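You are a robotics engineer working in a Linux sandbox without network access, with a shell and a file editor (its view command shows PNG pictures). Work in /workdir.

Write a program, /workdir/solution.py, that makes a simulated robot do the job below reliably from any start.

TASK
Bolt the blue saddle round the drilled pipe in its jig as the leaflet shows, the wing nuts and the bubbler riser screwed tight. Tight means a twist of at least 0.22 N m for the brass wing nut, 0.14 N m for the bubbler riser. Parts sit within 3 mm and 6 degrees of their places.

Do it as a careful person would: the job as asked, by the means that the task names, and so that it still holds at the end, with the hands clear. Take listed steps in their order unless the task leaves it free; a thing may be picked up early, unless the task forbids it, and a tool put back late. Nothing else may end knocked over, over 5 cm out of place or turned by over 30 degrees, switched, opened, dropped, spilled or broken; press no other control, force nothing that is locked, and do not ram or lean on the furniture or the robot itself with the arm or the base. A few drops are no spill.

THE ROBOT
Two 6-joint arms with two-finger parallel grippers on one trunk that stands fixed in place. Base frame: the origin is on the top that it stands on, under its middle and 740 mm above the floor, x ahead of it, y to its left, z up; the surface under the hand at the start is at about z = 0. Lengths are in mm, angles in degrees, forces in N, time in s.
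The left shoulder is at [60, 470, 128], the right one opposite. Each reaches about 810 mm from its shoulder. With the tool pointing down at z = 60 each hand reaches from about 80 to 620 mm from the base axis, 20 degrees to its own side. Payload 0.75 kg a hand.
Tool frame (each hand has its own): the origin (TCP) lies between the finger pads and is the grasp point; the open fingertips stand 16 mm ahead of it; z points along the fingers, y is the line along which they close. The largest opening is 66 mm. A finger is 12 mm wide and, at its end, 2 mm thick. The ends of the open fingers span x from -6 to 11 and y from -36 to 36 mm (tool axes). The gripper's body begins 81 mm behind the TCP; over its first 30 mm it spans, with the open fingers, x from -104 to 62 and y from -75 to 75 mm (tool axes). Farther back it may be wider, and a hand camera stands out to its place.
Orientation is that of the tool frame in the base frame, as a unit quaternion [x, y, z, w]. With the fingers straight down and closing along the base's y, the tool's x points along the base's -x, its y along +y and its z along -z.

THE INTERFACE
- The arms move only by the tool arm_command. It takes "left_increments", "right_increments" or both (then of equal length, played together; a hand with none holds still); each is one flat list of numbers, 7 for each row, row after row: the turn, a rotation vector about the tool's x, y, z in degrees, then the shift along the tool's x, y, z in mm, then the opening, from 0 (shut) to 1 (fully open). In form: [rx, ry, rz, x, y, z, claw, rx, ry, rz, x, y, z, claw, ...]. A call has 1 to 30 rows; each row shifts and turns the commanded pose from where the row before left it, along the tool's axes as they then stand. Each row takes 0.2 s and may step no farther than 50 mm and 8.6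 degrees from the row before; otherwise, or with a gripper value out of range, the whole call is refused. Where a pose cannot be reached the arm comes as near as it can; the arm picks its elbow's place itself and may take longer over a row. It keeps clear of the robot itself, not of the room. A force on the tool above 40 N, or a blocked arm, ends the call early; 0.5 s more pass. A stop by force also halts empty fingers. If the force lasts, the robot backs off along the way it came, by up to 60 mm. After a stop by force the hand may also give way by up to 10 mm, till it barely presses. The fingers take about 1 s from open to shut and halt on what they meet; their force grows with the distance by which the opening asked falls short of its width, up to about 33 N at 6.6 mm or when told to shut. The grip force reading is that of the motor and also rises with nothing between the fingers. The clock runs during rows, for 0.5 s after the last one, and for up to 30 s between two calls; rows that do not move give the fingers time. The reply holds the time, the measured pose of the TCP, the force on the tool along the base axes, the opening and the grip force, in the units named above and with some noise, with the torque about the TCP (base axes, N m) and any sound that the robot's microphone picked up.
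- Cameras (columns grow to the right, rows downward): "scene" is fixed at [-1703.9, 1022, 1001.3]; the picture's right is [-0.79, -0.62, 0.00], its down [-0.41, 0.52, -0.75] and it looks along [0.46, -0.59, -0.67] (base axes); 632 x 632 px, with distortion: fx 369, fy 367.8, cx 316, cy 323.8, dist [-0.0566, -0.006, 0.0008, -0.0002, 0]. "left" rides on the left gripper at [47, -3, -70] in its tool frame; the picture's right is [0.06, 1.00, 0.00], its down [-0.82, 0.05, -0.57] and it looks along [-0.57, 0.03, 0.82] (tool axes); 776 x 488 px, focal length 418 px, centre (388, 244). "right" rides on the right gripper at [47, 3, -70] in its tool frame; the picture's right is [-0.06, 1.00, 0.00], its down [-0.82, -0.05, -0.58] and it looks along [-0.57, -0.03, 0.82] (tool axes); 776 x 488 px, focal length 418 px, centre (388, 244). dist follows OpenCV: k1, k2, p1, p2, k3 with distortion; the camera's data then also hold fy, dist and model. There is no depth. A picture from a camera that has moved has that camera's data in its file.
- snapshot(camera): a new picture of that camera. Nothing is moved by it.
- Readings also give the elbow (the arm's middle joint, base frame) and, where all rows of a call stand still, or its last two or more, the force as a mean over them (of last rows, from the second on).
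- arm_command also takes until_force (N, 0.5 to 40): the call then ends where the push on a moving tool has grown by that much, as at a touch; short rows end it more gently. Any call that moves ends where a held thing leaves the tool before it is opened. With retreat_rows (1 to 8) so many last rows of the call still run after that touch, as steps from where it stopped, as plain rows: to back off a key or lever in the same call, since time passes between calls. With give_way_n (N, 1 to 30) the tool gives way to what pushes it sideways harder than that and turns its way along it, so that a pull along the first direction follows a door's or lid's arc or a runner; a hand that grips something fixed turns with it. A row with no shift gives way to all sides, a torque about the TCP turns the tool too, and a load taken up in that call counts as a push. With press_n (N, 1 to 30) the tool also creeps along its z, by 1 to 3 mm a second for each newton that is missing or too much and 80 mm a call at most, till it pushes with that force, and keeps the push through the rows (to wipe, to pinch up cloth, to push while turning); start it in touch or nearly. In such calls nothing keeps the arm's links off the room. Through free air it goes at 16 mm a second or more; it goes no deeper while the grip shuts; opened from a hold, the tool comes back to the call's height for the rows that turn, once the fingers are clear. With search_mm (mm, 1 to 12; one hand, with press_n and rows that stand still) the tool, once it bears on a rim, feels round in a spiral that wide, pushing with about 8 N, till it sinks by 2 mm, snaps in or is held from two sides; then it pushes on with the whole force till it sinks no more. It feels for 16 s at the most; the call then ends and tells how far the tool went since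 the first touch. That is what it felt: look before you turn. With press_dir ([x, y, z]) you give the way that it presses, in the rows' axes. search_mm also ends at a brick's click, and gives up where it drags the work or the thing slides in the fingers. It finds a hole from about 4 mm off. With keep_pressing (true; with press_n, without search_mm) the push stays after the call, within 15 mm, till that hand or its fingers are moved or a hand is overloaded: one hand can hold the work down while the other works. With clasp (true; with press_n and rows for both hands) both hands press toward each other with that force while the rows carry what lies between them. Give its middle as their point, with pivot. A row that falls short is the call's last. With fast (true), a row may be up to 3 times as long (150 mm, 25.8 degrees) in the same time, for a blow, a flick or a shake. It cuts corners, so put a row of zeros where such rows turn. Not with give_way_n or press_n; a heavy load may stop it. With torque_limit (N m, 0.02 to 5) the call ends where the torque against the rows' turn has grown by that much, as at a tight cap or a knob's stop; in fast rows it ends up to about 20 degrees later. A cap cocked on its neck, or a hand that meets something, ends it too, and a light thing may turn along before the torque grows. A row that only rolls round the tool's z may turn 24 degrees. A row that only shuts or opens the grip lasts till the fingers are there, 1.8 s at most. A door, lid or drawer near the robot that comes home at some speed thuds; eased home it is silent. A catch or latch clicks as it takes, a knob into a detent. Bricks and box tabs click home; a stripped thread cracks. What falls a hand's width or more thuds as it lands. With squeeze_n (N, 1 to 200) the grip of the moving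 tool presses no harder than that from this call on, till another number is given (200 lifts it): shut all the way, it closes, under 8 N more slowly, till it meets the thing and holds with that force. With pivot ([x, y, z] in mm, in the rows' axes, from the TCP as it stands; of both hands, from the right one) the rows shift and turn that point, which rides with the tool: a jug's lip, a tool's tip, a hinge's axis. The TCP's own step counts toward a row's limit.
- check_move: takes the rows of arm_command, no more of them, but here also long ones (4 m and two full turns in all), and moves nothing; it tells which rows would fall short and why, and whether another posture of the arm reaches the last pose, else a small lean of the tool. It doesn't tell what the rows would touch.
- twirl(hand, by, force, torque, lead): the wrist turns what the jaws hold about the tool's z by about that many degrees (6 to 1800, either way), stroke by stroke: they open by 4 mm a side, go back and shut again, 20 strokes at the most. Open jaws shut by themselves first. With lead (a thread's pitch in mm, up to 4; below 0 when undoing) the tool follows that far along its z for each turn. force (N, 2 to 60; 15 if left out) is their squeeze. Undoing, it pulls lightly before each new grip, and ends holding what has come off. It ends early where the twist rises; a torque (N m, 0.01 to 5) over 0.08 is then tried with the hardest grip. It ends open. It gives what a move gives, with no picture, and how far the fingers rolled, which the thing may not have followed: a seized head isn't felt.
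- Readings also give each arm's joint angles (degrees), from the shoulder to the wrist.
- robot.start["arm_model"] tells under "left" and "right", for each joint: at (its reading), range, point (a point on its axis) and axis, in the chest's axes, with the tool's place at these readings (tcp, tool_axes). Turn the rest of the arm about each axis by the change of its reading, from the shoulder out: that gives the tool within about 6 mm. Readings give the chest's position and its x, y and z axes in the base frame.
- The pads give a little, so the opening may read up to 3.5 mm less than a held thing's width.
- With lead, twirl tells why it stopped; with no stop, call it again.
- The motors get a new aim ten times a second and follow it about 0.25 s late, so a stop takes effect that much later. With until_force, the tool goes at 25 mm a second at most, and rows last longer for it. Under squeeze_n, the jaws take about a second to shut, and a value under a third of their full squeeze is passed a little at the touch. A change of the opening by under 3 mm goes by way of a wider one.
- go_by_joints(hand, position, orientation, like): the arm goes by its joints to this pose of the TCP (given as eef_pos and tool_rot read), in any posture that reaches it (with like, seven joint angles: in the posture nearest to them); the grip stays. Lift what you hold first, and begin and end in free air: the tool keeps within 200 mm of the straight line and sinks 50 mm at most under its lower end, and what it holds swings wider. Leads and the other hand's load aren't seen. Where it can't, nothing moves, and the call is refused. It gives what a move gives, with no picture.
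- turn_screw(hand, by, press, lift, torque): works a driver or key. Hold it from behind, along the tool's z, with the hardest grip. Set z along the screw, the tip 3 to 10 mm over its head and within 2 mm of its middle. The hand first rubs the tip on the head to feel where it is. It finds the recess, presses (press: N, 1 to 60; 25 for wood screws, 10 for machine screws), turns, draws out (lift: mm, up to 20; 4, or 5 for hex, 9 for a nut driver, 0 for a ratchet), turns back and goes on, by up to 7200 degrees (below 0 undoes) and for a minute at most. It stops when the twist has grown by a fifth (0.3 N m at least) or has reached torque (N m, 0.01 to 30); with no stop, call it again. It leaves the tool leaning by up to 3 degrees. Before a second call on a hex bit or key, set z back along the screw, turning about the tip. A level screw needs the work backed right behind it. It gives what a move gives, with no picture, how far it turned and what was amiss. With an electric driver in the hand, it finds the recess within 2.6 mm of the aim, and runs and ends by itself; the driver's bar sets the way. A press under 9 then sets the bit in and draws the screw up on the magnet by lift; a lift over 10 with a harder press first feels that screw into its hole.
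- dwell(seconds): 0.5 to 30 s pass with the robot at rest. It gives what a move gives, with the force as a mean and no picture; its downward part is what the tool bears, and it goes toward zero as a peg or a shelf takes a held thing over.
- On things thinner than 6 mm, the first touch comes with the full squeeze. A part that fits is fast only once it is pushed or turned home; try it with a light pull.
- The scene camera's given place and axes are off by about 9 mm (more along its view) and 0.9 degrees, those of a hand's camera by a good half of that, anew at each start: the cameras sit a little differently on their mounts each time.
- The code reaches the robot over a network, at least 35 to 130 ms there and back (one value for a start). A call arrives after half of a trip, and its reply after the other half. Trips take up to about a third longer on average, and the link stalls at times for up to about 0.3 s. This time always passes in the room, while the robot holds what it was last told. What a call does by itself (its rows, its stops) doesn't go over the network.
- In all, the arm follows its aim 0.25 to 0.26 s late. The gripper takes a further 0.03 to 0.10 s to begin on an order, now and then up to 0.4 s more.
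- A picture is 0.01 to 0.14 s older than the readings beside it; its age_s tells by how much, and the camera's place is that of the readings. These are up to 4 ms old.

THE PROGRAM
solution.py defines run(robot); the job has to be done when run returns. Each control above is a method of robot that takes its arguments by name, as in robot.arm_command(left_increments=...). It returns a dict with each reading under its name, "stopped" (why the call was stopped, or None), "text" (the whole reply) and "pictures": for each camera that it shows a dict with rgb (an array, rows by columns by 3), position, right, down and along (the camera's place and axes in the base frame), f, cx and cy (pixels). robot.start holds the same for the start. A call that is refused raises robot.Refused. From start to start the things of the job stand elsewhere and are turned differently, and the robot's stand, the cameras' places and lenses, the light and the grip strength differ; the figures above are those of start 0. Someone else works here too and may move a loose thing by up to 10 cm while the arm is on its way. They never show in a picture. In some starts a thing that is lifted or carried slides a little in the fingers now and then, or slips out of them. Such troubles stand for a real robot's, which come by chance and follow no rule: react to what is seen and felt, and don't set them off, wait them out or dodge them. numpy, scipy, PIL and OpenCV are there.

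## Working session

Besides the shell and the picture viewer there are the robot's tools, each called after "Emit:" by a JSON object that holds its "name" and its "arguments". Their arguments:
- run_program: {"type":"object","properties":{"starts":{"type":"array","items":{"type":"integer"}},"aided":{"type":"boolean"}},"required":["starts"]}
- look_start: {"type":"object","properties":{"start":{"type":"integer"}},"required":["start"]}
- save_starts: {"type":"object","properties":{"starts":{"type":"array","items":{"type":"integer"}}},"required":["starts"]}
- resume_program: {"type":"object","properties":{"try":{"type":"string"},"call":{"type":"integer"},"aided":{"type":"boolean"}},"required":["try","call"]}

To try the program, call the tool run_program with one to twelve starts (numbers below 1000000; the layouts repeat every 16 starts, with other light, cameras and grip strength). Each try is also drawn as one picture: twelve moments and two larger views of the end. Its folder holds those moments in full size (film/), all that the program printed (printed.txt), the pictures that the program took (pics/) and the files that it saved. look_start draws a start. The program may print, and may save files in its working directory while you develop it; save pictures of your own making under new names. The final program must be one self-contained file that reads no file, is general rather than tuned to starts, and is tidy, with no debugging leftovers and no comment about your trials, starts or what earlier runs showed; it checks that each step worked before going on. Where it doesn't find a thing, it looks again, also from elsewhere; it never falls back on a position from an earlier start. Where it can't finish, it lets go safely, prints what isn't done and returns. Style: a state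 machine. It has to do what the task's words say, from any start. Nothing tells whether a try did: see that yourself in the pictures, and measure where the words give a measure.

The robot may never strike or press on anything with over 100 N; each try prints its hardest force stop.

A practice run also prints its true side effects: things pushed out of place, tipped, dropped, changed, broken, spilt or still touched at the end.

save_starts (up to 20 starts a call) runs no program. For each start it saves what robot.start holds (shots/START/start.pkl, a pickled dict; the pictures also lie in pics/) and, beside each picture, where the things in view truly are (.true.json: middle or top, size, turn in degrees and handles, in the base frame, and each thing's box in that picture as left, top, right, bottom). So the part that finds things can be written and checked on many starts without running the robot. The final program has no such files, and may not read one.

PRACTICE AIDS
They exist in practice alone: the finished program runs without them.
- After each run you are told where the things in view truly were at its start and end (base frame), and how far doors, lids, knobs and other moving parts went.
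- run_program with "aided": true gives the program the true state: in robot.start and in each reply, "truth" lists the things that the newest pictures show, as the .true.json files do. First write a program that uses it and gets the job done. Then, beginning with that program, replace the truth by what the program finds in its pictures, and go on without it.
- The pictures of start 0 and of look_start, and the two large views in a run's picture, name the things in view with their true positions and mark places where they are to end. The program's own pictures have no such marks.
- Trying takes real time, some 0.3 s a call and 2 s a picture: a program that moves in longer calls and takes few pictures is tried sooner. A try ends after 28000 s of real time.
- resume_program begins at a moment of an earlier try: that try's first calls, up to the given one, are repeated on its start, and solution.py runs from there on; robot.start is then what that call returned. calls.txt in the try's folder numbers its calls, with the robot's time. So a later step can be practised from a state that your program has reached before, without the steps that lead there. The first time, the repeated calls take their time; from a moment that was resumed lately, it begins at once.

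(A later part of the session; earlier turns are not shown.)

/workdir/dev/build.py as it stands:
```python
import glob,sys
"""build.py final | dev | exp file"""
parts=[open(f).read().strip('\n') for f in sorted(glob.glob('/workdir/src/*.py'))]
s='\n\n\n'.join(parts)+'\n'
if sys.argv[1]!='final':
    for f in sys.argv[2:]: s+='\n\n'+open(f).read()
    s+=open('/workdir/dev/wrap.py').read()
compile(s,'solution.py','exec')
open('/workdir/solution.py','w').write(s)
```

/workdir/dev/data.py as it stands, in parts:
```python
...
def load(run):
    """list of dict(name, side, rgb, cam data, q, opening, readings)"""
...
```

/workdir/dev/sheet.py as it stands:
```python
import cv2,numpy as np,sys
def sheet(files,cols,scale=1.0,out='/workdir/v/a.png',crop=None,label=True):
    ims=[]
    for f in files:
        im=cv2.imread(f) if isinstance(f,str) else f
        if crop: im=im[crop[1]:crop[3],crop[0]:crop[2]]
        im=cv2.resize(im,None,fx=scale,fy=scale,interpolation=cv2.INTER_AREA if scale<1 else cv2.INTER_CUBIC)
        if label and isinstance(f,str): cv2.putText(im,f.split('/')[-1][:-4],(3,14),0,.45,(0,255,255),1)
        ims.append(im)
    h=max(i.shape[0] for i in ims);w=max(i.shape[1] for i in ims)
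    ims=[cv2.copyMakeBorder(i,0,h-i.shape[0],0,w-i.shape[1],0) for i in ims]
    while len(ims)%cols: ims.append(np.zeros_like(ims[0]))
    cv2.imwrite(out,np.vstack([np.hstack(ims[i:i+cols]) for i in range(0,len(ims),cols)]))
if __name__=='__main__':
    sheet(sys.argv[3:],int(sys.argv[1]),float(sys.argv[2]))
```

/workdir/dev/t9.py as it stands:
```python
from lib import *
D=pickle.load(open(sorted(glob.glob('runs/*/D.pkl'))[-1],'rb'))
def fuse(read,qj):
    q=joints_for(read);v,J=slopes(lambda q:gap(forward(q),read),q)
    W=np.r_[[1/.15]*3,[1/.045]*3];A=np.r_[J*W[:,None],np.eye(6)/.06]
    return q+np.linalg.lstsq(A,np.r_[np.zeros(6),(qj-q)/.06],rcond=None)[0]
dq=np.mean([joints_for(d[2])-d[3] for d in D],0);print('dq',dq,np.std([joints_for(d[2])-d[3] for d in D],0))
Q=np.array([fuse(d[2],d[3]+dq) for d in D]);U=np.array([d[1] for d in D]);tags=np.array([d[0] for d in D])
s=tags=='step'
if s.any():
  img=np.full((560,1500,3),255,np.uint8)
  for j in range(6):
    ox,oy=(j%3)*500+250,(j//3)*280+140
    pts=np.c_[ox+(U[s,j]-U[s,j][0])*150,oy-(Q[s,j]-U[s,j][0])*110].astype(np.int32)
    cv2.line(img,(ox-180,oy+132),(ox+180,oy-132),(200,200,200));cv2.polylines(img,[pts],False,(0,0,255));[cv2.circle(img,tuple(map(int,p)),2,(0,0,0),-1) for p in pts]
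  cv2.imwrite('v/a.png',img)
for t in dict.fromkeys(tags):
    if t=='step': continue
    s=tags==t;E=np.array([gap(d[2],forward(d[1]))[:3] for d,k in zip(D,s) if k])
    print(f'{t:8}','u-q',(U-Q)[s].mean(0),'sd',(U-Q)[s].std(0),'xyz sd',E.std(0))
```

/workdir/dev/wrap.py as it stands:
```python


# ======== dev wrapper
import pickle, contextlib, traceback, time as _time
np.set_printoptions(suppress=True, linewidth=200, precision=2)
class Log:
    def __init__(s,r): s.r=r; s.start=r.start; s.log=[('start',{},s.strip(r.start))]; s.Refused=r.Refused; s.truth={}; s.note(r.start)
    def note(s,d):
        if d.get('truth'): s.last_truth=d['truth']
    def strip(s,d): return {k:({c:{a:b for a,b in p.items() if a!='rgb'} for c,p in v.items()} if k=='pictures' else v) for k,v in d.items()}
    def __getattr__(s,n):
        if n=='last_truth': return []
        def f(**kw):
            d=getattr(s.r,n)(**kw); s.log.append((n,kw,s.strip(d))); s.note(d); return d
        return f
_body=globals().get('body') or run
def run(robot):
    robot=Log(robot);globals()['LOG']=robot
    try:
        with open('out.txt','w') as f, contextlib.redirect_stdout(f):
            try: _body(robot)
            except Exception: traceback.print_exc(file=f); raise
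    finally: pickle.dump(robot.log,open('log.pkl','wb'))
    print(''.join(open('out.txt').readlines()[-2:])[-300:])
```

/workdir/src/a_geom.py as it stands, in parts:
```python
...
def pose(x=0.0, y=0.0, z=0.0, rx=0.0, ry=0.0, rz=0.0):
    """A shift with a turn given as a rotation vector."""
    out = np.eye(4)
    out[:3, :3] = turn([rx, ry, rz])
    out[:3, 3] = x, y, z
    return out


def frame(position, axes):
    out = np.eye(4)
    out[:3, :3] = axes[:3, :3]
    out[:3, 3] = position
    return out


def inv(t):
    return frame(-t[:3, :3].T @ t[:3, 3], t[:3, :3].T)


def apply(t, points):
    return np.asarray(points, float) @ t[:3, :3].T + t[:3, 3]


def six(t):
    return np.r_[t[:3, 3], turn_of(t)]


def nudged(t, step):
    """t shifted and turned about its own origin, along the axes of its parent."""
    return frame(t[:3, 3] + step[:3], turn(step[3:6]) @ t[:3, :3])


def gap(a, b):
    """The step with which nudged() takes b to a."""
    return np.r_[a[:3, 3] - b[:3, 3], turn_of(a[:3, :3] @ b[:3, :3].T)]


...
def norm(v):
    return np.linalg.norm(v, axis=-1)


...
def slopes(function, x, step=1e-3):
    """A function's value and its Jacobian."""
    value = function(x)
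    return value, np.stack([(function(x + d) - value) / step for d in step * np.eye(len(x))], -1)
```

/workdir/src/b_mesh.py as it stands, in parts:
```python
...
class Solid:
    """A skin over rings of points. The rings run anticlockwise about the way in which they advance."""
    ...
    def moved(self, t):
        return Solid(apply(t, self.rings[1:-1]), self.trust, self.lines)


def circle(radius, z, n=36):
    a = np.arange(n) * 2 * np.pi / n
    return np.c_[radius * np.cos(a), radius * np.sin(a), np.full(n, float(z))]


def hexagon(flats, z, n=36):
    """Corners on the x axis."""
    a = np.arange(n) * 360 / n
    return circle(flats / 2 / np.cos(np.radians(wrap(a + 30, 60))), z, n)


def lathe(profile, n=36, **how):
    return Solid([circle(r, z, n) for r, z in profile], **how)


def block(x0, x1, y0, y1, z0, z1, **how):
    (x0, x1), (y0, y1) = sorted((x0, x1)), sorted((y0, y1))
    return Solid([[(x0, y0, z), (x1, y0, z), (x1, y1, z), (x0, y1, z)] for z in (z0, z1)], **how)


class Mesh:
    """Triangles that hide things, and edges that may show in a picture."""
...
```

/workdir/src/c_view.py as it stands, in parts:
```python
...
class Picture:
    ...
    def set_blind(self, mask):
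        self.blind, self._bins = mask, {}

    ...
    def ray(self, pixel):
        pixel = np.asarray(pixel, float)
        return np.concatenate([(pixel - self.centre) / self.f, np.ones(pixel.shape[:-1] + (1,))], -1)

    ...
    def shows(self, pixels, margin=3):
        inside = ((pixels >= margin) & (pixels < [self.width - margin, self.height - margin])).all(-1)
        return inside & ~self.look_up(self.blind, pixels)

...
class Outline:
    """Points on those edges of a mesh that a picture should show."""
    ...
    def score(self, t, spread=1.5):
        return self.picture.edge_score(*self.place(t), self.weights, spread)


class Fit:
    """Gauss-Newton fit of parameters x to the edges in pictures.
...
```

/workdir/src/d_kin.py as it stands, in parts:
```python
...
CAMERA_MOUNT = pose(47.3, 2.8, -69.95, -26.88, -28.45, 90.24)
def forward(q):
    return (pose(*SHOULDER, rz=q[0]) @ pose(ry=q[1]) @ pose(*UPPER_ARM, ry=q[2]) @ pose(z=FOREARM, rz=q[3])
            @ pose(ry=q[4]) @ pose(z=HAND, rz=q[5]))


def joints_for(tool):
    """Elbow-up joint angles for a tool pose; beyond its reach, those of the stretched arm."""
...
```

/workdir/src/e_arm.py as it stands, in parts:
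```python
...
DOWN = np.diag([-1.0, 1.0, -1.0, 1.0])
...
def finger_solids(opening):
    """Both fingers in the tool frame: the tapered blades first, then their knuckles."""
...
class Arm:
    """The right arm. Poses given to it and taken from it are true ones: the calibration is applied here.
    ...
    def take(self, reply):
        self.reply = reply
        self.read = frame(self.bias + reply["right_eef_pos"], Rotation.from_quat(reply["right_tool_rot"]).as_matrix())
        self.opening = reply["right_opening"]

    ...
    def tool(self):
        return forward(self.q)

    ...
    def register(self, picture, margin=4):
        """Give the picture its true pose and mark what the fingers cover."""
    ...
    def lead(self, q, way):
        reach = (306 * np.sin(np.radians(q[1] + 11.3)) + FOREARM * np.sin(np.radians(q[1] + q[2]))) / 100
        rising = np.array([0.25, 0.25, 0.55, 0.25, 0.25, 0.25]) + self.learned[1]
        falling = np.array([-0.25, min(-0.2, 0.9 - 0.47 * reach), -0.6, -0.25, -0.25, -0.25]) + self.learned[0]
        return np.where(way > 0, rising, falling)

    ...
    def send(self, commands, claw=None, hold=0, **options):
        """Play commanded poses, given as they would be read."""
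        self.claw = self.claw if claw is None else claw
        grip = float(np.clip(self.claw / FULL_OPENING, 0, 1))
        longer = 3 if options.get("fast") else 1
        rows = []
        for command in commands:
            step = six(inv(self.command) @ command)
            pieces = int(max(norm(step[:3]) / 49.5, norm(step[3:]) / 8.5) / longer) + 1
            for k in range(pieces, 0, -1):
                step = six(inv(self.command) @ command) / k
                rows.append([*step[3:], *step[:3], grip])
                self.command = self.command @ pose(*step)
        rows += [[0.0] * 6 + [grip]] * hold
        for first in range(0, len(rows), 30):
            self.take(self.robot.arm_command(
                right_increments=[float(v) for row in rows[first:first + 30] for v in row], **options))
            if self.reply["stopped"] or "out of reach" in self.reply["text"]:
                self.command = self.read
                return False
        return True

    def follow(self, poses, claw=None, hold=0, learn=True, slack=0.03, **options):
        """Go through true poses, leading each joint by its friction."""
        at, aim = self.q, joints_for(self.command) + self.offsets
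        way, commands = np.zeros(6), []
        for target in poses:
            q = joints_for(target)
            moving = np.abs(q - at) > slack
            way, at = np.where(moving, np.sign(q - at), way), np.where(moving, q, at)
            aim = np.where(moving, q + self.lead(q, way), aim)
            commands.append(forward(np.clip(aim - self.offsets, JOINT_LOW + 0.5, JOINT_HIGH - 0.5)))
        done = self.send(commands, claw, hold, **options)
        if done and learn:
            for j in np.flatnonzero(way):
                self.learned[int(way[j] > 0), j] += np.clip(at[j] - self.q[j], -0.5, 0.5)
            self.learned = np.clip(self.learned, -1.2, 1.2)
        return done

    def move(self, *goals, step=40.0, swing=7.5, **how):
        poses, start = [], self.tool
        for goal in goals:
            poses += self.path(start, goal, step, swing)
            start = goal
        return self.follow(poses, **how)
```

View /workdir/v/a.png

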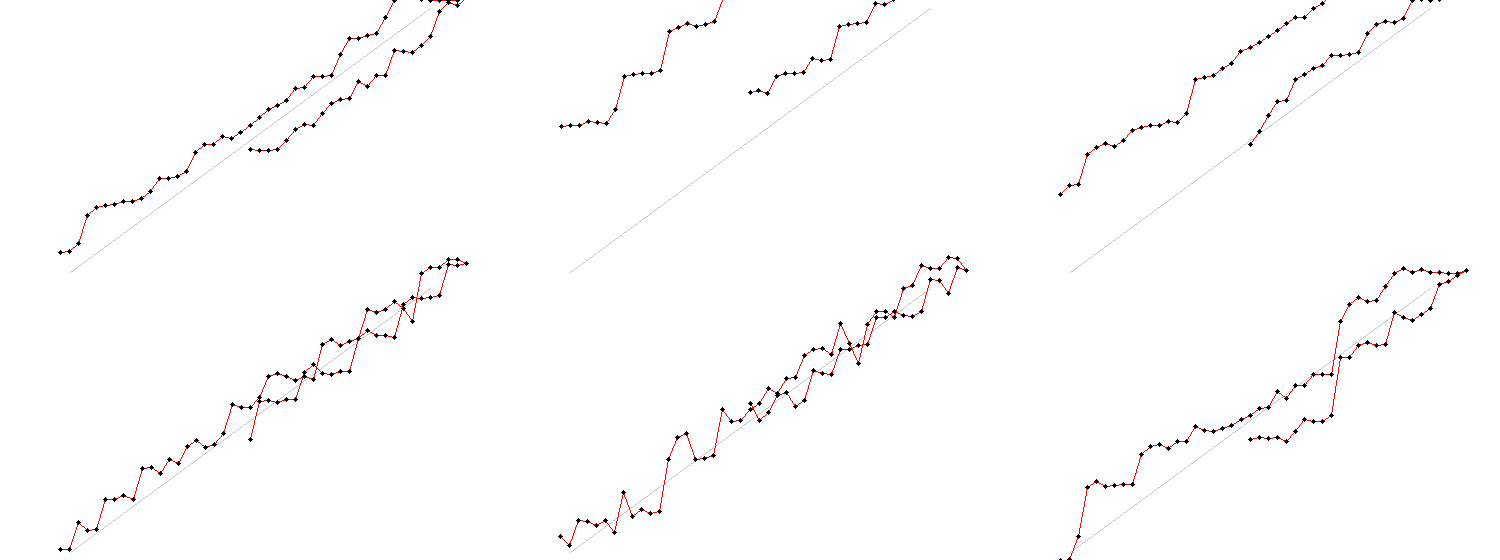

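```bash
cd /workdir; cat >> dev/t9.py <<'EOF'
for i in list(range(0,48)): print(i,(U[i,0]-U[0,0]).round(2),(D[i][3]-D[0][3]).round(1),(U[i]-Q[i]).round(2),D[i][4])
for i in np.flatnonzero(tags=='slowup'): print((U[i]-Q[i]).round(2))
V,log=load(7);print([r['time_s'] for n,kw,r in log[-12:]])
EOF
python3 dev/t9.py | tail -58
```

```text
0 0.0 [0. 0. 0. 0. 0. 0.] [ 0.08 -0.43  0.05  0.18 -0.15  0.18] [0.4, 0.9, 1.8]
1 0.06 [ 0.   0.   0.1  0.3 -0.1  0. ] [ 0.16 -0.39 -0.02 -0.11  0.07  0.22] [0.4, 0.4, 0.6]
2 0.12 [ 0.   0.   0.3  0.3 -0.1  0. ] [ 0.22 -0.3  -0.1  -0.06  0.05  0.28] [0.1, 0.7, 1.7]
3 0.18 [0.  0.1 0.4 0.3 0.1 0. ] [ 0.27 -0.4  -0.17  0.02 -0.04  0.34] [0.0, -0.6, 0.9]
4 0.24 [0.1 0.1 0.4 0.3 0.1 0. ] [ 0.24 -0.37 -0.12  0.06 -0.01  0.44] [1.4, 1.0, 1.8]
5 0.3 [0.2 0.2 0.6 0.3 0.  0.1] [ 0.21 -0.3  -0.25  0.12  0.18  0.4 ] [0.4, 0.8, 1.5]
6 0.36 [0.3 0.2 0.6 0.6 0.  0.2] [ 0.22 -0.26 -0.24 -0.07  0.18  0.35] [-0.3, 0.0, 1.3]
7 0.42 [0.3 0.3 0.7 0.6 0.3 0.2] [ 0.29 -0.32 -0.23 -0.09 -0.03  0.43] [-0.2, -0.2, 1.1]
8 0.48 [0.3 0.3 0.7 0.6 0.3 0.2] [ 0.24 -0.24 -0.2   0.06  0.05  0.5 ] [0.5, 2.1, 1.2]
9 0.54 [0.4 0.3 0.8 0.6 0.2 0.2] [ 0.21 -0.2  -0.23  0.13  0.13  0.5 ] [1.7, 0.2, 1.4]
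10 0.6 [0.5 0.5 0.8 0.6 0.5 0.7] [ 0.23 -0.43 -0.17  0.16 -0.04  0.03] [-0.5, -1.0, 0.1]
11 0.66 [0.5 0.6 0.8 0.6 0.5 0.7] [ 0.29 -0.39 -0.12  0.22  0.02  0.09] [0.2, -0.7, 0.5]
12 0.72 [0.6 0.6 0.8 0.9 0.5 0.9] [ 0.19 -0.34 -0.08 -0.02  0.04  0.04] [-0.5, 1.1, 1.7]
13 0.78 [0.6 0.6 1.  0.9 0.5 0.9] [ 0.29 -0.28 -0.19 -0.04  0.09  0.08] [1.1, 0.1, 2.3]
14 0.84 [0.7 0.8 1.1 1.  0.8 0.9] [ 0.26 -0.4  -0.21  0.07 -0.09  0.16] [-1.0, -0.5, -0.4]
15 0.9 [0.7 0.8 1.1 1.  0.8 0.9] [ 0.32 -0.33 -0.17  0.13 -0.03  0.22] [1.1, -0.2, 1.2]
16 0.96 [0.9 0.8 1.1 0.9 0.8 1.1] [ 0.15 -0.32 -0.11  0.21 -0.03 -0.01] [1.1, -0.5, 0.9]
17 1.02 [0.9 0.9 1.1 1.3 0.8 1.1] [ 0.22 -0.31 -0.08 -0.03  0.07  0.09] [0.1, 0.0, 1.6]
18 1.08 [0.9 0.9 1.3 1.3 0.8 1.1] [ 0.29 -0.27 -0.19 -0.04  0.14  0.17] [0.0, -0.8, 0.8]
19 1.14 [1.  1.  1.3 1.3 0.8 1.1] [ 0.28 -0.29 -0.15  0.04  0.16  0.18] [1.5, 0.3, 0.5]
20 1.2 [1.1 1.2 1.3 1.3 1.1 1.2] [ 0.26 -0.46 -0.07  0.09 -0.07  0.18] [0.3, -0.9, 1.3]
21 1.26 [1.3 1.2 1.3 1.3 1.1 1.4] [ 0.09 -0.4  -0.02  0.13 -0.01  0.03] [0.0, -0.9, 0.8]
22 1.32 [1.3 1.2 1.4 1.6 1.  1.5] [ 0.07 -0.32 -0.1  -0.09  0.17  0.06] [0.2, -0.2, 1.6]
23 1.38 [1.3 1.3 1.4 1.6 1.2 1.5] [ 0.15 -0.41 -0.04 -0.03 -0.01  0.07] [-0.3, -0.5, 0.1]
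24 1.44 [1.4 1.3 1.5 1.6 1.2 1.5] [ 0.14 -0.32 -0.04  0.02  0.08  0.08] [0.2, 0.3, 2.4]
25 1.38 [1.4 1.5 1.5 1.6 1.3 1.5] [ 0.1  -0.62 -0.07 -0.08 -0.09  0.05] [-0.9, -2.5, -0.3]
26 1.32 [1.4 1.5 1.5 1.6 1.3 1.5] [ 0.04 -0.67 -0.15 -0.14 -0.15 -0.01] [-0.8, -1.1, 0.8]
27 1.26 [1.4 1.6 1.5 1.5 1.2 1.5] [-0.02 -0.77 -0.18 -0.13 -0.11 -0.09] [0.3, -0.3, 1.4]
28 1.2 [1.4 1.6 1.5 1.5 1.2 1.5] [-0.07 -0.82 -0.25 -0.18 -0.18 -0.14] [-0.7, -2.3, 0.0]
29 1.14 [1.4 1.6 1.5 1.5 1.2 1.5] [-0.15 -0.9  -0.29 -0.19 -0.26 -0.23] [-1.0, -1.9, -0.4]
30 1.08 [1.4 1.6 1.5 1.1 1.1 1.5] [-0.25 -0.92 -0.37  0.18 -0.14 -0.27] [0.2, -0.2, 0.5]
31 1.02 [1.4 1.6 1.5 1.2 1.1 1.5] [-0.29 -0.97 -0.44  0.01 -0.17 -0.36] [-1.8, -0.7, 0.9]
32 0.96 [1.4 1.5 1.5 1.2 0.8 1.5] [-0.31 -1.02 -0.5  -0.11  0.03 -0.37] [0.6, 0.4, 0.0]
33 0.9 [1.2 1.5 1.5 1.2 0.8 1.4] [-0.22 -1.06 -0.55 -0.11 -0.08 -0.32] [-0.2, -0.2, -0.3]
34 0.84 [1.1 1.5 1.4 1.2 0.8 1.3] [-0.13 -1.17 -0.55 -0.14 -0.15 -0.25] [-0.2, 0.8, -1.2]
35 0.78 [1.1 1.5 1.4 1.2 0.7 1.3] [-0.17 -1.21 -0.61 -0.22 -0.09 -0.3 ] [0.3, 1.1, -0.7]
36 0.72 [1.1 1.5 1.4 0.9 0.3 1.3] [-0.2  -1.24 -0.65 -0.02  0.21 -0.39] [1.6, 2.5, -0.2]
37 0.66 [1.  1.5 1.4 0.9 0.5 1.3] [-0.26 -1.29 -0.7  -0.05 -0.03 -0.39] [0.3, -0.7, -1.7]
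38 0.6 [0.9 1.5 1.4 0.9 0.7 1.1] [-0.18 -1.33 -0.79 -0.08 -0.27 -0.29] [0.5, 0.0, -2.1]
39 0.54 [0.7 1.5 1.4 0.9 0.4 0.6] [-0.05 -1.38 -0.8  -0.19 -0.06  0.12] [0.4, 0.2, -1.3]
40 0.48 [0.7 1.5 1.3 0.9 0.5 0.6] [-0.1  -1.43 -0.76 -0.21 -0.17  0.06] [0.4, -0.2, -3.3]
41 0.42 [0.7 1.4 1.2 0.6 0.5 0.6] [-0.15 -1.46 -0.77  0.05 -0.22  0.  ] [0.6, 0.3, -2.4]
42 0.36 [0.6 1.4 1.2 0.6 0.4 0.5] [-0.11 -1.46 -0.75 -0.03 -0.22  0.05] [-1.3, 0.4, -1.7]
43 0.3 [0.5 1.3 1.1 0.6 0.2 0.5] [-0.17 -1.41 -0.81 -0.06 -0.09 -0.01] [0.4, 0.8, -2.4]
44 0.24 [0.5 1.2 1.1 0.6 0.2 0.4] [-0.12 -1.42 -0.82 -0.16 -0.14  0.04] [-0.6, -0.5, -2.5]
45 0.18 [0.4 1.2 1.  0.6 0.1 0.4] [-0.13 -1.47 -0.81 -0.24 -0.06 -0.08] [-0.2, 2.1, -0.7]
46 0.12 [0.4 1.2 1.  0.6 0.1 0.3] [-0.16 -1.51 -0.82 -0.27 -0.16  0.01] [0.3, -0.6, -3.1]
47 0.06 [0.3 1.1 0.9 0.4 0.  0.3] [-0.15 -1.5  -0.83 -0.15 -0.09 -0.04] [0.0, -0.3, -2.2]
[ 0.16 -0.32  0.3   0.17 -0.08  0.28]
[ 0.14 -0.52  0.18  0.22  0.2  -0.02]
[ 0.42 -0.45  0.12  0.28  0.28  0.61]
[ 0.49 -0.8   0.28  0.2   0.19  0.55]
[ 0.58 -0.83  0.21  0.39  0.36  0.6 ]
[ 0.82 -0.58 -0.12  0.26  0.72  0.94]
[ 0.85 -0.72  0.02  0.33  0.91  0.99]
[ 0.99 -0.99  0.1   0.27  0.83  1.04]
[ 1.07 -0.99 -0.01  0.25  0.89  1.09]
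[235.9, 237.5, 239.1, 245.3, 251.5, 257.7, 263.9, 270.1, 276.3, 282.5, 288.8, 295.1]
```

```bash
cd /workdir
python3 - <<'EOF'
s=open('/workdir/src/e_arm.py').read()
s=s.replace('''                step = six(inv(self.command) @ command) / k
''','''                step = six(inv(self.command) @ command) / k
                step = np.r_[step[:3].round(1), step[3:].round(2)]
''').replace('/ 49.5, norm(step[3:]) / 8.5)','/ 49.0, norm(step[3:]) / 8.4)')
s=s.replace('''        rising = np.array([0.25, 0.25, 0.55, 0.25, 0.25, 0.25]) + self.learned[1]
        falling = np.array([-0.25, min(-0.2, 0.9 - 0.47 * reach), -0.6, -0.25, -0.25, -0.25]) + self.learned[0]
''','''        rising = np.array([0.2, 0.0, 0.2, 0.05, 0.05, 0.2]) + self.learned[1]
        falling = np.array([-0.2, min(-0.4, 0.6 - 0.45 * reach), -0.65, -0.05, -0.05, -0.2]) + self.learned[0]
''')
s=s.replace('''        way, commands = np.zeros(6), []
''','''        way, turned_at, commands = np.zeros(6), at, []
''').replace('''            way, at = np.where(moving, np.sign(q - at), way), np.where(moving, q, at)
''','''            turned_at = np.where(moving & (np.sign(q - at) != way), at, turned_at)
            way, at = np.where(moving, np.sign(q - at), way), np.where(moving, q, at)
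''').replace('''            for j in np.flatnonzero(way):
                self.learned[int(way[j] > 0), j] += np.clip(at[j] - self.q[j], -0.5, 0.5)
            self.learned = np.clip(self.learned, -1.2, 1.2)
''','''            for j in np.flatnonzero(np.abs(at - turned_at) > 0.6):
                miss = np.clip(at[j] - self.q[j], -0.6, 0.6)
                self.learned[:, j] += miss * np.where([way[j] < 0, way[j] > 0], 0.5, 0.15)
            self.learned = np.clip(self.learned, -1.2, 1.2)
''').replace('slack=0.03','slack=0.12')
s+='''
    def settle(self, goal, point=(0, 0, 0), within=0.35, height=1.0, tries=10):
        """Creep with the three big joints until a point of the tool stands where the goal has it."""
        wanted = apply(goal, point)
        for _ in range(tries):
            q = self.q
            at, jacobian = slopes(lambda big: apply(forward(np.r_[big, q[3:]]), point), q[:3])
            miss = wanted - at
            if norm(miss[:2]) < within and abs(miss[2]) < height:
                return True
            miss[2] *= abs(miss[2]) > 0.6 * height
            weight = np.array([1, 1, 0.4])
            change = np.linalg.solve((jacobian.T * weight ** 2) @ jacobian + np.eye(3), jacobian.T @ (weight ** 2 * miss))
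            way = np.r_[np.sign(change), 0, 0, 0]
            aim = joints_for(self.command) + self.offsets
            edge = q + self.lead(q, way) - 0.12 * way
            for j in np.flatnonzero(np.abs(change) * norm(jacobian.T * weight) > 0.5 * within):
                aim[j] = way[j] * (max(way[j] * aim[j], way[j] * edge[j]) + np.clip(0.8 * abs(change[j]), 0.05, 1.0))
            target = forward(aim - self.offsets)
            if not self.send([nudged(self.command, 0.7 * gap(target, self.command)), target]):
                break
        return False

    def resync(self):
        """Make the commanded pose known again after the robot has changed it. For free air only."""
        aim = forward(joints_for(self.read) + (self.lead(self.q, 1) + self.lead(self.q, -1)) / 2)
        try:
            self.take(self.robot.go_by_joints(
                hand="right", position=(aim[:3, 3] - self.bias).tolist(),
                orientation=Rotation.from_matrix(aim[:3, :3]).as_quat().tolist(), like=self.reply["right_joint angles"]))
            self.command = aim
        except self.robot.Refused:
            self.command = self.read
'''
open('/workdir/src/e_arm.py','w').write(s)
EOF
cat > src/f_models.py <<'EOF'
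# ---------------------------------------------------------------- the things of the job

POST_X, POST_TOP, BOARD_TOP = 40.0, 38.7, 15.0


def jig_solids():
    """x runs from post to post, y along the pipe."""
    solids = [block(-62.2, 62.2, -125.15, 125.15, 0, BOARD_TOP, lines={0: 0.15})]
    for a in (-1, 1):
        post = [circle(13, BOARD_TOP), circle(13, POST_TOP), hexagon(14.4, POST_TOP), hexagon(14.4, POST_TOP - 5)]
        solids += [Solid(post, trust=0.15, lines={0: 0, 1: 2, 2: 1, 3: 0}).moved(pose(x=a * POST_X)),
                   block(-29.85, 29.85, a * 101.4, a * 115.9, BOARD_TOP, 49.1, trust=0.5, lines={0: 0}),
                   block(-29.85, 29.85, a * 80.1, a * 101.4, BOARD_TOP, 27.6, trust=0.3, lines={0: 0})]
        for b in (-1, 1):
            solids += [block(b * 17.8, b * 29.85, a * 80.1, a * 101.4, 27.6, 42.9, trust=0.3, lines={0: 0}),
                       lathe([(3.4, BOARD_TOP), (3.4, BOARD_TOP + 0.3)], 12, trust=0, lines={1: 2})
                       .moved(pose(b * 53.5, a * 116.8))]
    return solids


JIG = Mesh(jig_solids())
EOF
cat > src/g_calib.py <<'EOF'
# ---------------------------------------------------------------- calibration at the jig

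def grid(*axes):
    return np.stack(np.meshgrid(*axes, indexing="ij"), -1).reshape(-1, len(axes))


def standing(places):
    """Poses for rows of x, y, z and yaw."""
    out = np.tile(np.eye(4), (len(places), 1, 1))
    c, s = np.cos(np.radians(places[:, 3])), np.sin(np.radians(places[:, 3]))
    out[:, 0, 0], out[:, 0, 1], out[:, 1, 0], out[:, 1, 1], out[:, :3, 3] = c, -s, s, c, places[:, :3]
    return out


def scores(outline, poses, spread):
    return np.concatenate([outline.score(poses[i:i + 2000], spread) for i in range(0, len(poses), 2000)])


def precision(*sigmas):
    return np.diag(1 / np.concatenate([np.atleast_1d(s) for s in sigmas]).astype(float) ** 2)


def viewpoint(target, distance, yaw, pitch=0.0, roll=0.0, off_axis=18.0):
    """The tool pose that shows the target in the free part of the picture, ahead of the fingers."""
    axes = pose(rz=yaw) @ pose(ry=-pitch) @ pose(rx=roll) @ DOWN
    sight = np.array([-np.sin(np.radians(off_axis)), 0, np.cos(np.radians(off_axis))])
    return frame(np.asarray(target) - axes[:3, :3] @ (distance * sight + CAMERA_MOUNT[:3, 3]), axes)


class Calibration:
    """Joint offsets (5), camera mount (6) and the jig's place (3), from pictures of the jig and the fingers."""

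    PRIOR = precision([2.5] * 5, [4] * 3, [0.35] * 3, 100, 100, 30)
    READING_NOISE = np.diag(np.r_[[0.15] * 3, [0.06] * 3] ** 2)

    def __init__(self, arm, jig_place):
        self.arm = arm
        self.x = np.r_[np.zeros(11), jig_place]
        self.mean, self.information = self.x.copy(), self.PRIOR.copy()
        self.covariance = np.linalg.inv(precision([2.5] * 5, [4] * 3, [0.35] * 3, 10, 10, 4))
        self.sightings = []

    @property
    def jig(self):
        return pose(self.x[11], self.x[12], rz=self.x[13])

    @staticmethod
    def jig_in_camera(x, q_read):
        return inv(forward(q_read + np.r_[0, x[:5]]) @ CAMERA_MOUNT @ pose(*x[5:11])) @ pose(x[11], x[12], rz=x[13])

    def see_fingers(self, pictures):
        """The fingertips show where the camera sits on the hand."""
        meshes = [Mesh(finger_solids(p.opening)[:2]) for p in pictures]
        for picture in pictures:
            blind = np.ones(picture.blind.shape, bool)
            blind[100:290] = False
            picture.set_blind(blind)
        shifts = grid(*[np.arange(-10, 10.1, 1)] * 3)
        views = inv(CAMERA_MOUNT) @ standing(np.c_[-shifts, np.zeros(len(shifts))])
        merit = sum(scores(Outline(p, m, inv(CAMERA_MOUNT), spacing=5), views, 3) for p, m in zip(pictures, meshes))
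        start = np.r_[CAMERA_MOUNT[:3, :3].T @ shifts[merit.argmax()], 0, 0, 0]
        fit = Fit(lambda x: [(p, m, inv(CAMERA_MOUNT @ pose(*x)), True) for p, m in zip(pictures, meshes)],
                  start, np.zeros(6), self.PRIOR[5:11, 5:11])
        if min(fit.support.values(), default=0) > 0.3:
            known = np.linalg.inv(np.linalg.inv(0.1 * fit.information + self.PRIOR[5:11, 5:11]) + self.READING_NOISE)
            self.x[5:11] = self.mean[5:11] = fit.x
            self.information[5:11, 5:11], self.covariance[5:11, 5:11] = known, np.linalg.inv(known)
            self.arm.mount = CAMERA_MOUNT @ pose(*fit.x)
        return fit

    def see_jig(self, picture, hiders=()):
        """Take in a picture of the jig; hiders are (mesh, pose in the camera frame). Tells whether it was of use."""
        expected = self.jig_in_camera(self.x, picture.q_read)
        jacobian = slopes(lambda x: gap(self.jig_in_camera(x, picture.q_read), expected), self.x)[1]
        doubt = jacobian @ self.covariance @ jacobian.T + self.READING_NOISE
        outline = Outline(picture, JIG, expected, hiders, spacing=8)
        if len(outline.points) < 40:
            return False
        start, blur = np.zeros(6), np.sqrt(doubt[0, 0] + doubt[1, 1]) * picture.f / expected[2, 3]
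        if blur > 2.5:
            span, twist = min(3 * blur, 60) * expected[2, 3] / picture.f, min(3 * np.sqrt(doubt[5, 5]), 9)
            steps = grid(*[np.linspace(-span, span, 31)] * 2, [0], [0], [0], np.linspace(-twist, twist, 9))
            start = steps[scores(outline, np.array([nudged(expected, s) for s in steps]), 4).argmax()]
        fit = Fit(lambda x: [(picture, JIG, nudged(expected, x), True)] + [(picture, *h, False) for h in hiders],
                  start, np.zeros(6), np.linalg.inv(doubt), (5, 4, 3, 2, 1.5, 1, 1) if blur > 2.5 else (2.5, 1.5, 1, 1))
        self.support = fit.support.get(0, 0)
        if self.support < 0.45 or fit.x @ np.linalg.solve(doubt, fit.x) > 60:
            return False
        own = 0.3 * fit.information + 1e-6 * np.eye(6)
        unpulled = fit.x + np.linalg.solve(fit.information + 1e-6 * np.eye(6), np.linalg.solve(doubt, fit.x))
        self.sightings.append((picture.q_read, nudged(expected, unpulled),
                               np.linalg.inv(np.linalg.inv(own) + self.READING_NOISE)))
        self.solve()
        self.arm.register(picture)
        return True

    def solve(self):
        for _ in range(2):
            information, pull = self.information.copy(), self.information @ (self.mean - self.x)
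            for q_read, seen, known in self.sightings:
                miss, jacobian = slopes(lambda x: gap(self.jig_in_camera(x, q_read), seen), self.x)
                known = known / max(1.0, miss @ known @ miss / 20) if len(self.sightings) > 6 else known
                information += jacobian.T @ known @ jacobian
                pull -= jacobian.T @ known @ miss
            self.covariance = np.linalg.inv(information)
            self.x = self.x + self.covariance @ pull
        self.arm.offsets, self.arm.mount = np.r_[0, self.x[:5]], CAMERA_MOUNT @ pose(*self.x[5:11])


def spot_jig(picture):
    """The likeliest x, y and yaw of the jig in a picture from high up, and how clearly it shows."""
    sight = picture.camera[:3, :3] @ picture.ray([picture.width / 2, 120])
    middle = picture.camera[:3, 3] - sight * picture.camera[2, 3] / sight[2]
    blind = picture.blind
    picture.set_blind(np.zeros_like(blind))
    outline = Outline(picture, JIG, picture.view @ pose(*middle), spacing=7)
    picture.set_blind(blind)
    places = grid(middle[0] + np.arange(-130, 131, 5), middle[1] + np.arange(-220, 221, 5), [0], np.arange(-32, 33, 4))
    merit = scores(outline, picture.view @ standing(places), 4)
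    return places[merit.argmax(), [0, 1, 3]], merit.max()
EOF
cat > dev/common.py <<'EOF'
def park_left(robot):
    r=robot.start
    if r['left_eef_pos'][1]<400:
        T=frame(r['left_eef_pos'],Rotation.from_quat(r['left_tool_rot']).as_matrix());rows=[];c=T
        for g in ([*T[:2,3],300],[300,450,300]):
            n=int(norm(g-c[:3,3])/45)+1;d=c[:3,:3].T@(g-c[:3,3])/n;rows+=[0,0,0,*map(float,d),1]*n;c=frame(g,c)
        robot.arm_command(left_increments=rows)
TOUR=[(0,0,0,330),(45,-15,0,230),(110,15,0,220),(170,0,10,200),(-60,15,-10,220),(-110,0,0,200),(10,25,15,280),(80,-5,-20,170)]
def calibrate(robot):
    park_left(robot)
    A=Arm(robot);A.resync()
    A.move(viewpoint([290,-190,0],420,0,-5),hold=1);p=A.look();place,s=spot_jig(p);print('jig',place,round(s,2))
    C=Calibration(A,place)
    A.send([],claw=20,hold=3);p2=A.look();f=C.see_fingers([p,p2]);print('fingers',f.x,f.support)
    A.register(p);print(C.see_jig(p),C.x)
    for yaw,pitch,roll,d in TOUR:
        A.move(viewpoint(apply(C.jig,[0,0,30]),d,yaw,pitch,roll),claw=66,hold=1);p=A.look();ok=C.see_jig(p);print(ok,round(C.support,2),C.x)
    print('sd',np.sqrt(np.diag(C.covariance)))
    return A,C
EOF
cat > dev/x3.py <<'EOF'
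def body(robot):
    A,C=calibrate(robot);rng=np.random.default_rng(0)
    for i in range(10):
        T=pose(300+rng.uniform(-40,40),-190+rng.uniform(-40,40),110,rz=rng.uniform(-30,120))@DOWN
        A.move(pose(z=30)@T);A.move(T,step=5);e0=gap(A.tool,T);n=len(robot.log);ok=A.settle(T,(0,0,30));print('settle',e0,ok,len(robot.log)-n,apply(A.tool,[0,0,30])-apply(T,[0,0,30]),A.learned.ravel())
    def look(P,yaw,pitch,d,zmin):
        T=viewpoint(P,d,yaw,pitch,0,22);T[2,3]=max(T[2,3],zmin)
        A.move(frame([*A.tool[:2,3],160],A.tool),frame([*T[:2,3],160],T),T,hold=1);A.look()
    for P,d,z,views in [([316,-355,12],115,45,[(0,0),(-40,25),(50,25),(140,20),(5,-30)]),([381,-448,22],140,65,[(0,0),(-39,25),(51,30),(141,15),(-110,10),(20,-30)]),
              ([165,-327,44],165,115,[(20,30),(90,35),(-30,0)]),([418,-273,25],170,80,[(0,0),(90,20),(-90,10),(0,-25)]),([102,51,10],170,70,[(70,25),(15,10)]),([295,-32,15],115,50,[(60,25),(0,0),(120,10),(60,-10)]),([402,93,17],160,70,[(60,40),(80,35)])]:
        for yaw,pitch in views: look(P,yaw,pitch,d,z)
    pickle.dump(C.x,open('cal.pkl','wb'))
EOF
python3 dev/build.py exp dev/common.py dev/x3.py
```

```text
(no output)
```

Emit:
{"name": "run_program", "arguments": {"starts": [11], "aided": true}}

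```text
start 11: the program ran to its end; ended at 280 s after 159 calls; force stops 0; side effects: none; picture: runs/008_start11/film.png
truly, at the start (base frame, mm): lower saddle half middle [102.0, 51.0, 10.0], turned 15.0 degrees; drilled pipe middle [418.0, -273.0, 25.0], turned -88.0 degrees; saddle outlet middle [381.0, -448.0, 22.0], turned -39.0 degrees; saddle bolt middle [295.0, -32.0, 15.0], turned 76.0 degrees; brass wing nut middle [316.0, -355.0, 12.0], turned -40.0 degrees; bubbler riser middle [165.0, -327.0, 44.0], turned -85.0 degrees; torn diaphragm middle [440.0, 330.0, 16.0], turned -90.0 degrees; green valve bonnet middle [350.0, 650.0, 29.0], turned -90.0 degrees; valve leaflet middle [629.0, 460.0, 133.0], turned -90.0 degrees; tray middle [380.0, 225.0, 12.0], turned -90.0 degrees; new diaphragm middle [270.0, 245.0, 16.0], turned -90.0 degrees; pipe rest middle [417.0, -273.0, 11.0], turned -88.0 degrees; saddle leaflet middle [580.0, -241.0, 133.0], turned -93.0 degrees; test gauge middle [245.0, -600.0, 44.0], turned -90.0 degrees; washer board middle [402.0, 93.0, 8.0], turned -95.0 degrees
truly, at the end (base frame, mm): lower saddle half middle [102.0, 51.0, 10.0], turned 15.0 degrees; drilled pipe middle [418.0, -273.0, 25.0], turned -88.0 degrees; saddle outlet middle [381.0, -448.0, 22.0], turned -39.0 degrees; saddle washer middle [347.0, 98.0, 17.0], turned -95.0 degrees; saddle washer middle [402.0, 93.0, 17.0], turned -95.0 degrees; bubbler riser middle [165.0, -327.0, 44.0], turned -85.0 degrees; washer board middle [402.0, 93.0, 8.0], turned -95.0 degrees; tray middle [380.0, 225.0, 12.0], turned -90.0 degrees; torn diaphragm middle [440.0, 330.0, 16.0], turned -90.0 degrees; valve leaflet middle [629.0, 460.0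, 133.0], turned -90.0 degrees; green valve bonnet middle [350.0, 650.0, 29.0], turned -90.0 degrees; new diaphragm middle [270.0, 245.0, 16.0], turned -90.0 degrees; pipe rest middle [417.0, -273.0, 11.0], turned -88.0 degrees; saddle leaflet middle [592.0, -242.0, 133.0], turned -91.0 degrees
settle [ 0.3   0.55  0.11  0.16 -0.07  0.12] True 5 [-0.07  0.08 -0.99] [-0.12 -0.22 -0.62 -0.15 -0.01 -0.22  0.08 -0.27 -0.28  0.13  0.28  0.18]
settle [ 0.57  0.09 -0.42 -0.07 -0.   -0.14] False 10 [0.32 0.38 0.28] [-0.11 -0.28 -0.38 -0.15 -0.09 -0.24  0.08 -0.46 -0.16  0.13  0.03  0.11]
```

```bash
cd /workdir; cat runs/008*/out.txt | cut -c1-200; python3 dev/sheet.py 5 0.4 $(ls runs/008*/pics/*right.png | tail -26)
```

```text
jig [ 291.97 -194.58    0.  ] 0.7
fingers [-2.54  1.23  8.86 -2.24  0.28  0.35] {0: np.float64(0.6545962193428468), 1: np.float64(0.6139822079568141)}
True [   0.1     0.12    2.43    0.01   -0.14   -2.55    1.23    8.86   -2.23    0.29    0.35  294.15 -185.22    0.48]
True 0.87 [   0.38   -0.41    2.18    0.55    0.14   -2.95    1.35    9.1    -2.02    0.58    0.42  293.57 -186.54    0.03]
False 0.8 [   0.38   -0.41    2.18    0.55    0.14   -2.95    1.35    9.1    -2.02    0.58    0.42  293.57 -186.54    0.03]
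False 0.84 [   0.38   -0.41    2.18    0.55    0.14   -2.95    1.35    9.1    -2.02    0.58    0.42  293.57 -186.54    0.03]
False 0.49 [   0.38   -0.41    2.18    0.55    0.14   -2.95    1.35    9.1    -2.02    0.58    0.42  293.57 -186.54    0.03]
False 0.8 [   0.38   -0.41    2.18    0.55    0.14   -2.95    1.35    9.1    -2.02    0.58    0.42  293.57 -186.54    0.03]
False 0.85 [   0.38   -0.41    2.18    0.55    0.14   -2.95    1.35    9.1    -2.02    0.58    0.42  293.57 -186.54    0.03]
False 0.82 [   0.38   -0.41    2.18    0.55    0.14   -2.95    1.35    9.1    -2.02    0.58    0.42  293.57 -186.54    0.03]
False 0.82 [   0.38   -0.41    2.18    0.55    0.14   -2.95    1.35    9.1    -2.02    0.58    0.42  293.57 -186.54    0.03]
sd [1.11 1.29 0.24 0.33 0.59 0.35 0.2  0.28 0.11 0.21 0.08 3.44 5.4  0.59]
settle [ 1.01 -0.72 -0.35  0.07  0.02 -0.32] True 8 [ 0.03 -0.27 -0.24] [-0.06 -0.17 -0.55 -0.15  0.08 -0.09  0.08 -0.19 -0.37  0.13  0.01  0.13]
settle [ 0.79  0.03  0.03 -0.09  0.13  0.27] False 10 [ 0.97  0.62 -0.68] [-0.12 -0.2  -0.38 -0.15 -0.01 -0.29 -0.14 -0.28 -0.21  0.13  0.    0.07]
settle [ 1.11 -1.62  0.11 -0.02  0.16 -0.14] True 5 [ 0.2  -0.25  0.21] [-0.29 -0.19 -0.49 -0.15 -0.03 -0.35 -0.19 -0.25 -0.25  0.13  0.14 -0.14]
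settle [ 1.22 -0.13 -0.41  0.09  0.22 -0.45] False 10 [ 0.36 -0.81 -0.32] [-0.23 -0.22 -0.45 -0.15 -0.12 -0.31 -0.18 -0.36 -0.15  0.13 -0.03  0.  ]
settle [ 0.73 -1.59  0.13 -0.15 -0.1  -0.07] True 3 [ 0.06 -0.04 -0.35] [-0.21 -0.31 -0.46 -0.15 -0.15 -0.38 -0.17 -0.35 -0.16  0.13 -0.1  -0.02]
settle [-0.17 -0.36 -0.03  0.19 -0.08 -0.32] True 0 [-0.13 -0.26 -0.03] [-0.18 -0.28 -0.77 -0.15  0.08 -0.33 -0.07 -0.23 -0.37  0.13  0.24  0.15]
settle [ 2.54  0.17  0.81  0.23  0.03 -0.52] False 10 [0.97 1.49 0.9 ] [-0.12 -0.24 -0.76 -0.15  0.08 -0.33 -0.05 -0.29 -0.34  0.13  0.34  0.14]
settle [-0.28 -0.87  0.34 -0.29  0.    0.19] True 3 [ 0.14  0.15 -0.59] [-0.07 -0.2  -0.75 -0.15 -0.07 -0.18  0.09 -0.26 -0.33  0.13  0.29  0.19]
settle [ 0.3   0.55  0.11  0.16 -0.07  0.12] True 5 [-0.07  0.08 -0.99] [-0.12 -0.22 -0.62 -0.15 -0.01 -0.22  0.08 -0.27 -0.28  0.13  0.28  0.18]
settle [ 0.57  0.09 -0.42 -0.07 -0.   -0.14] False 10 [0.32 0.38 0.28] [-0.11 -0.28 -0.38 -0.15 -0.09 -0.24  0.08 -0.46 -0.16  0.13  0.03  0.11]
```

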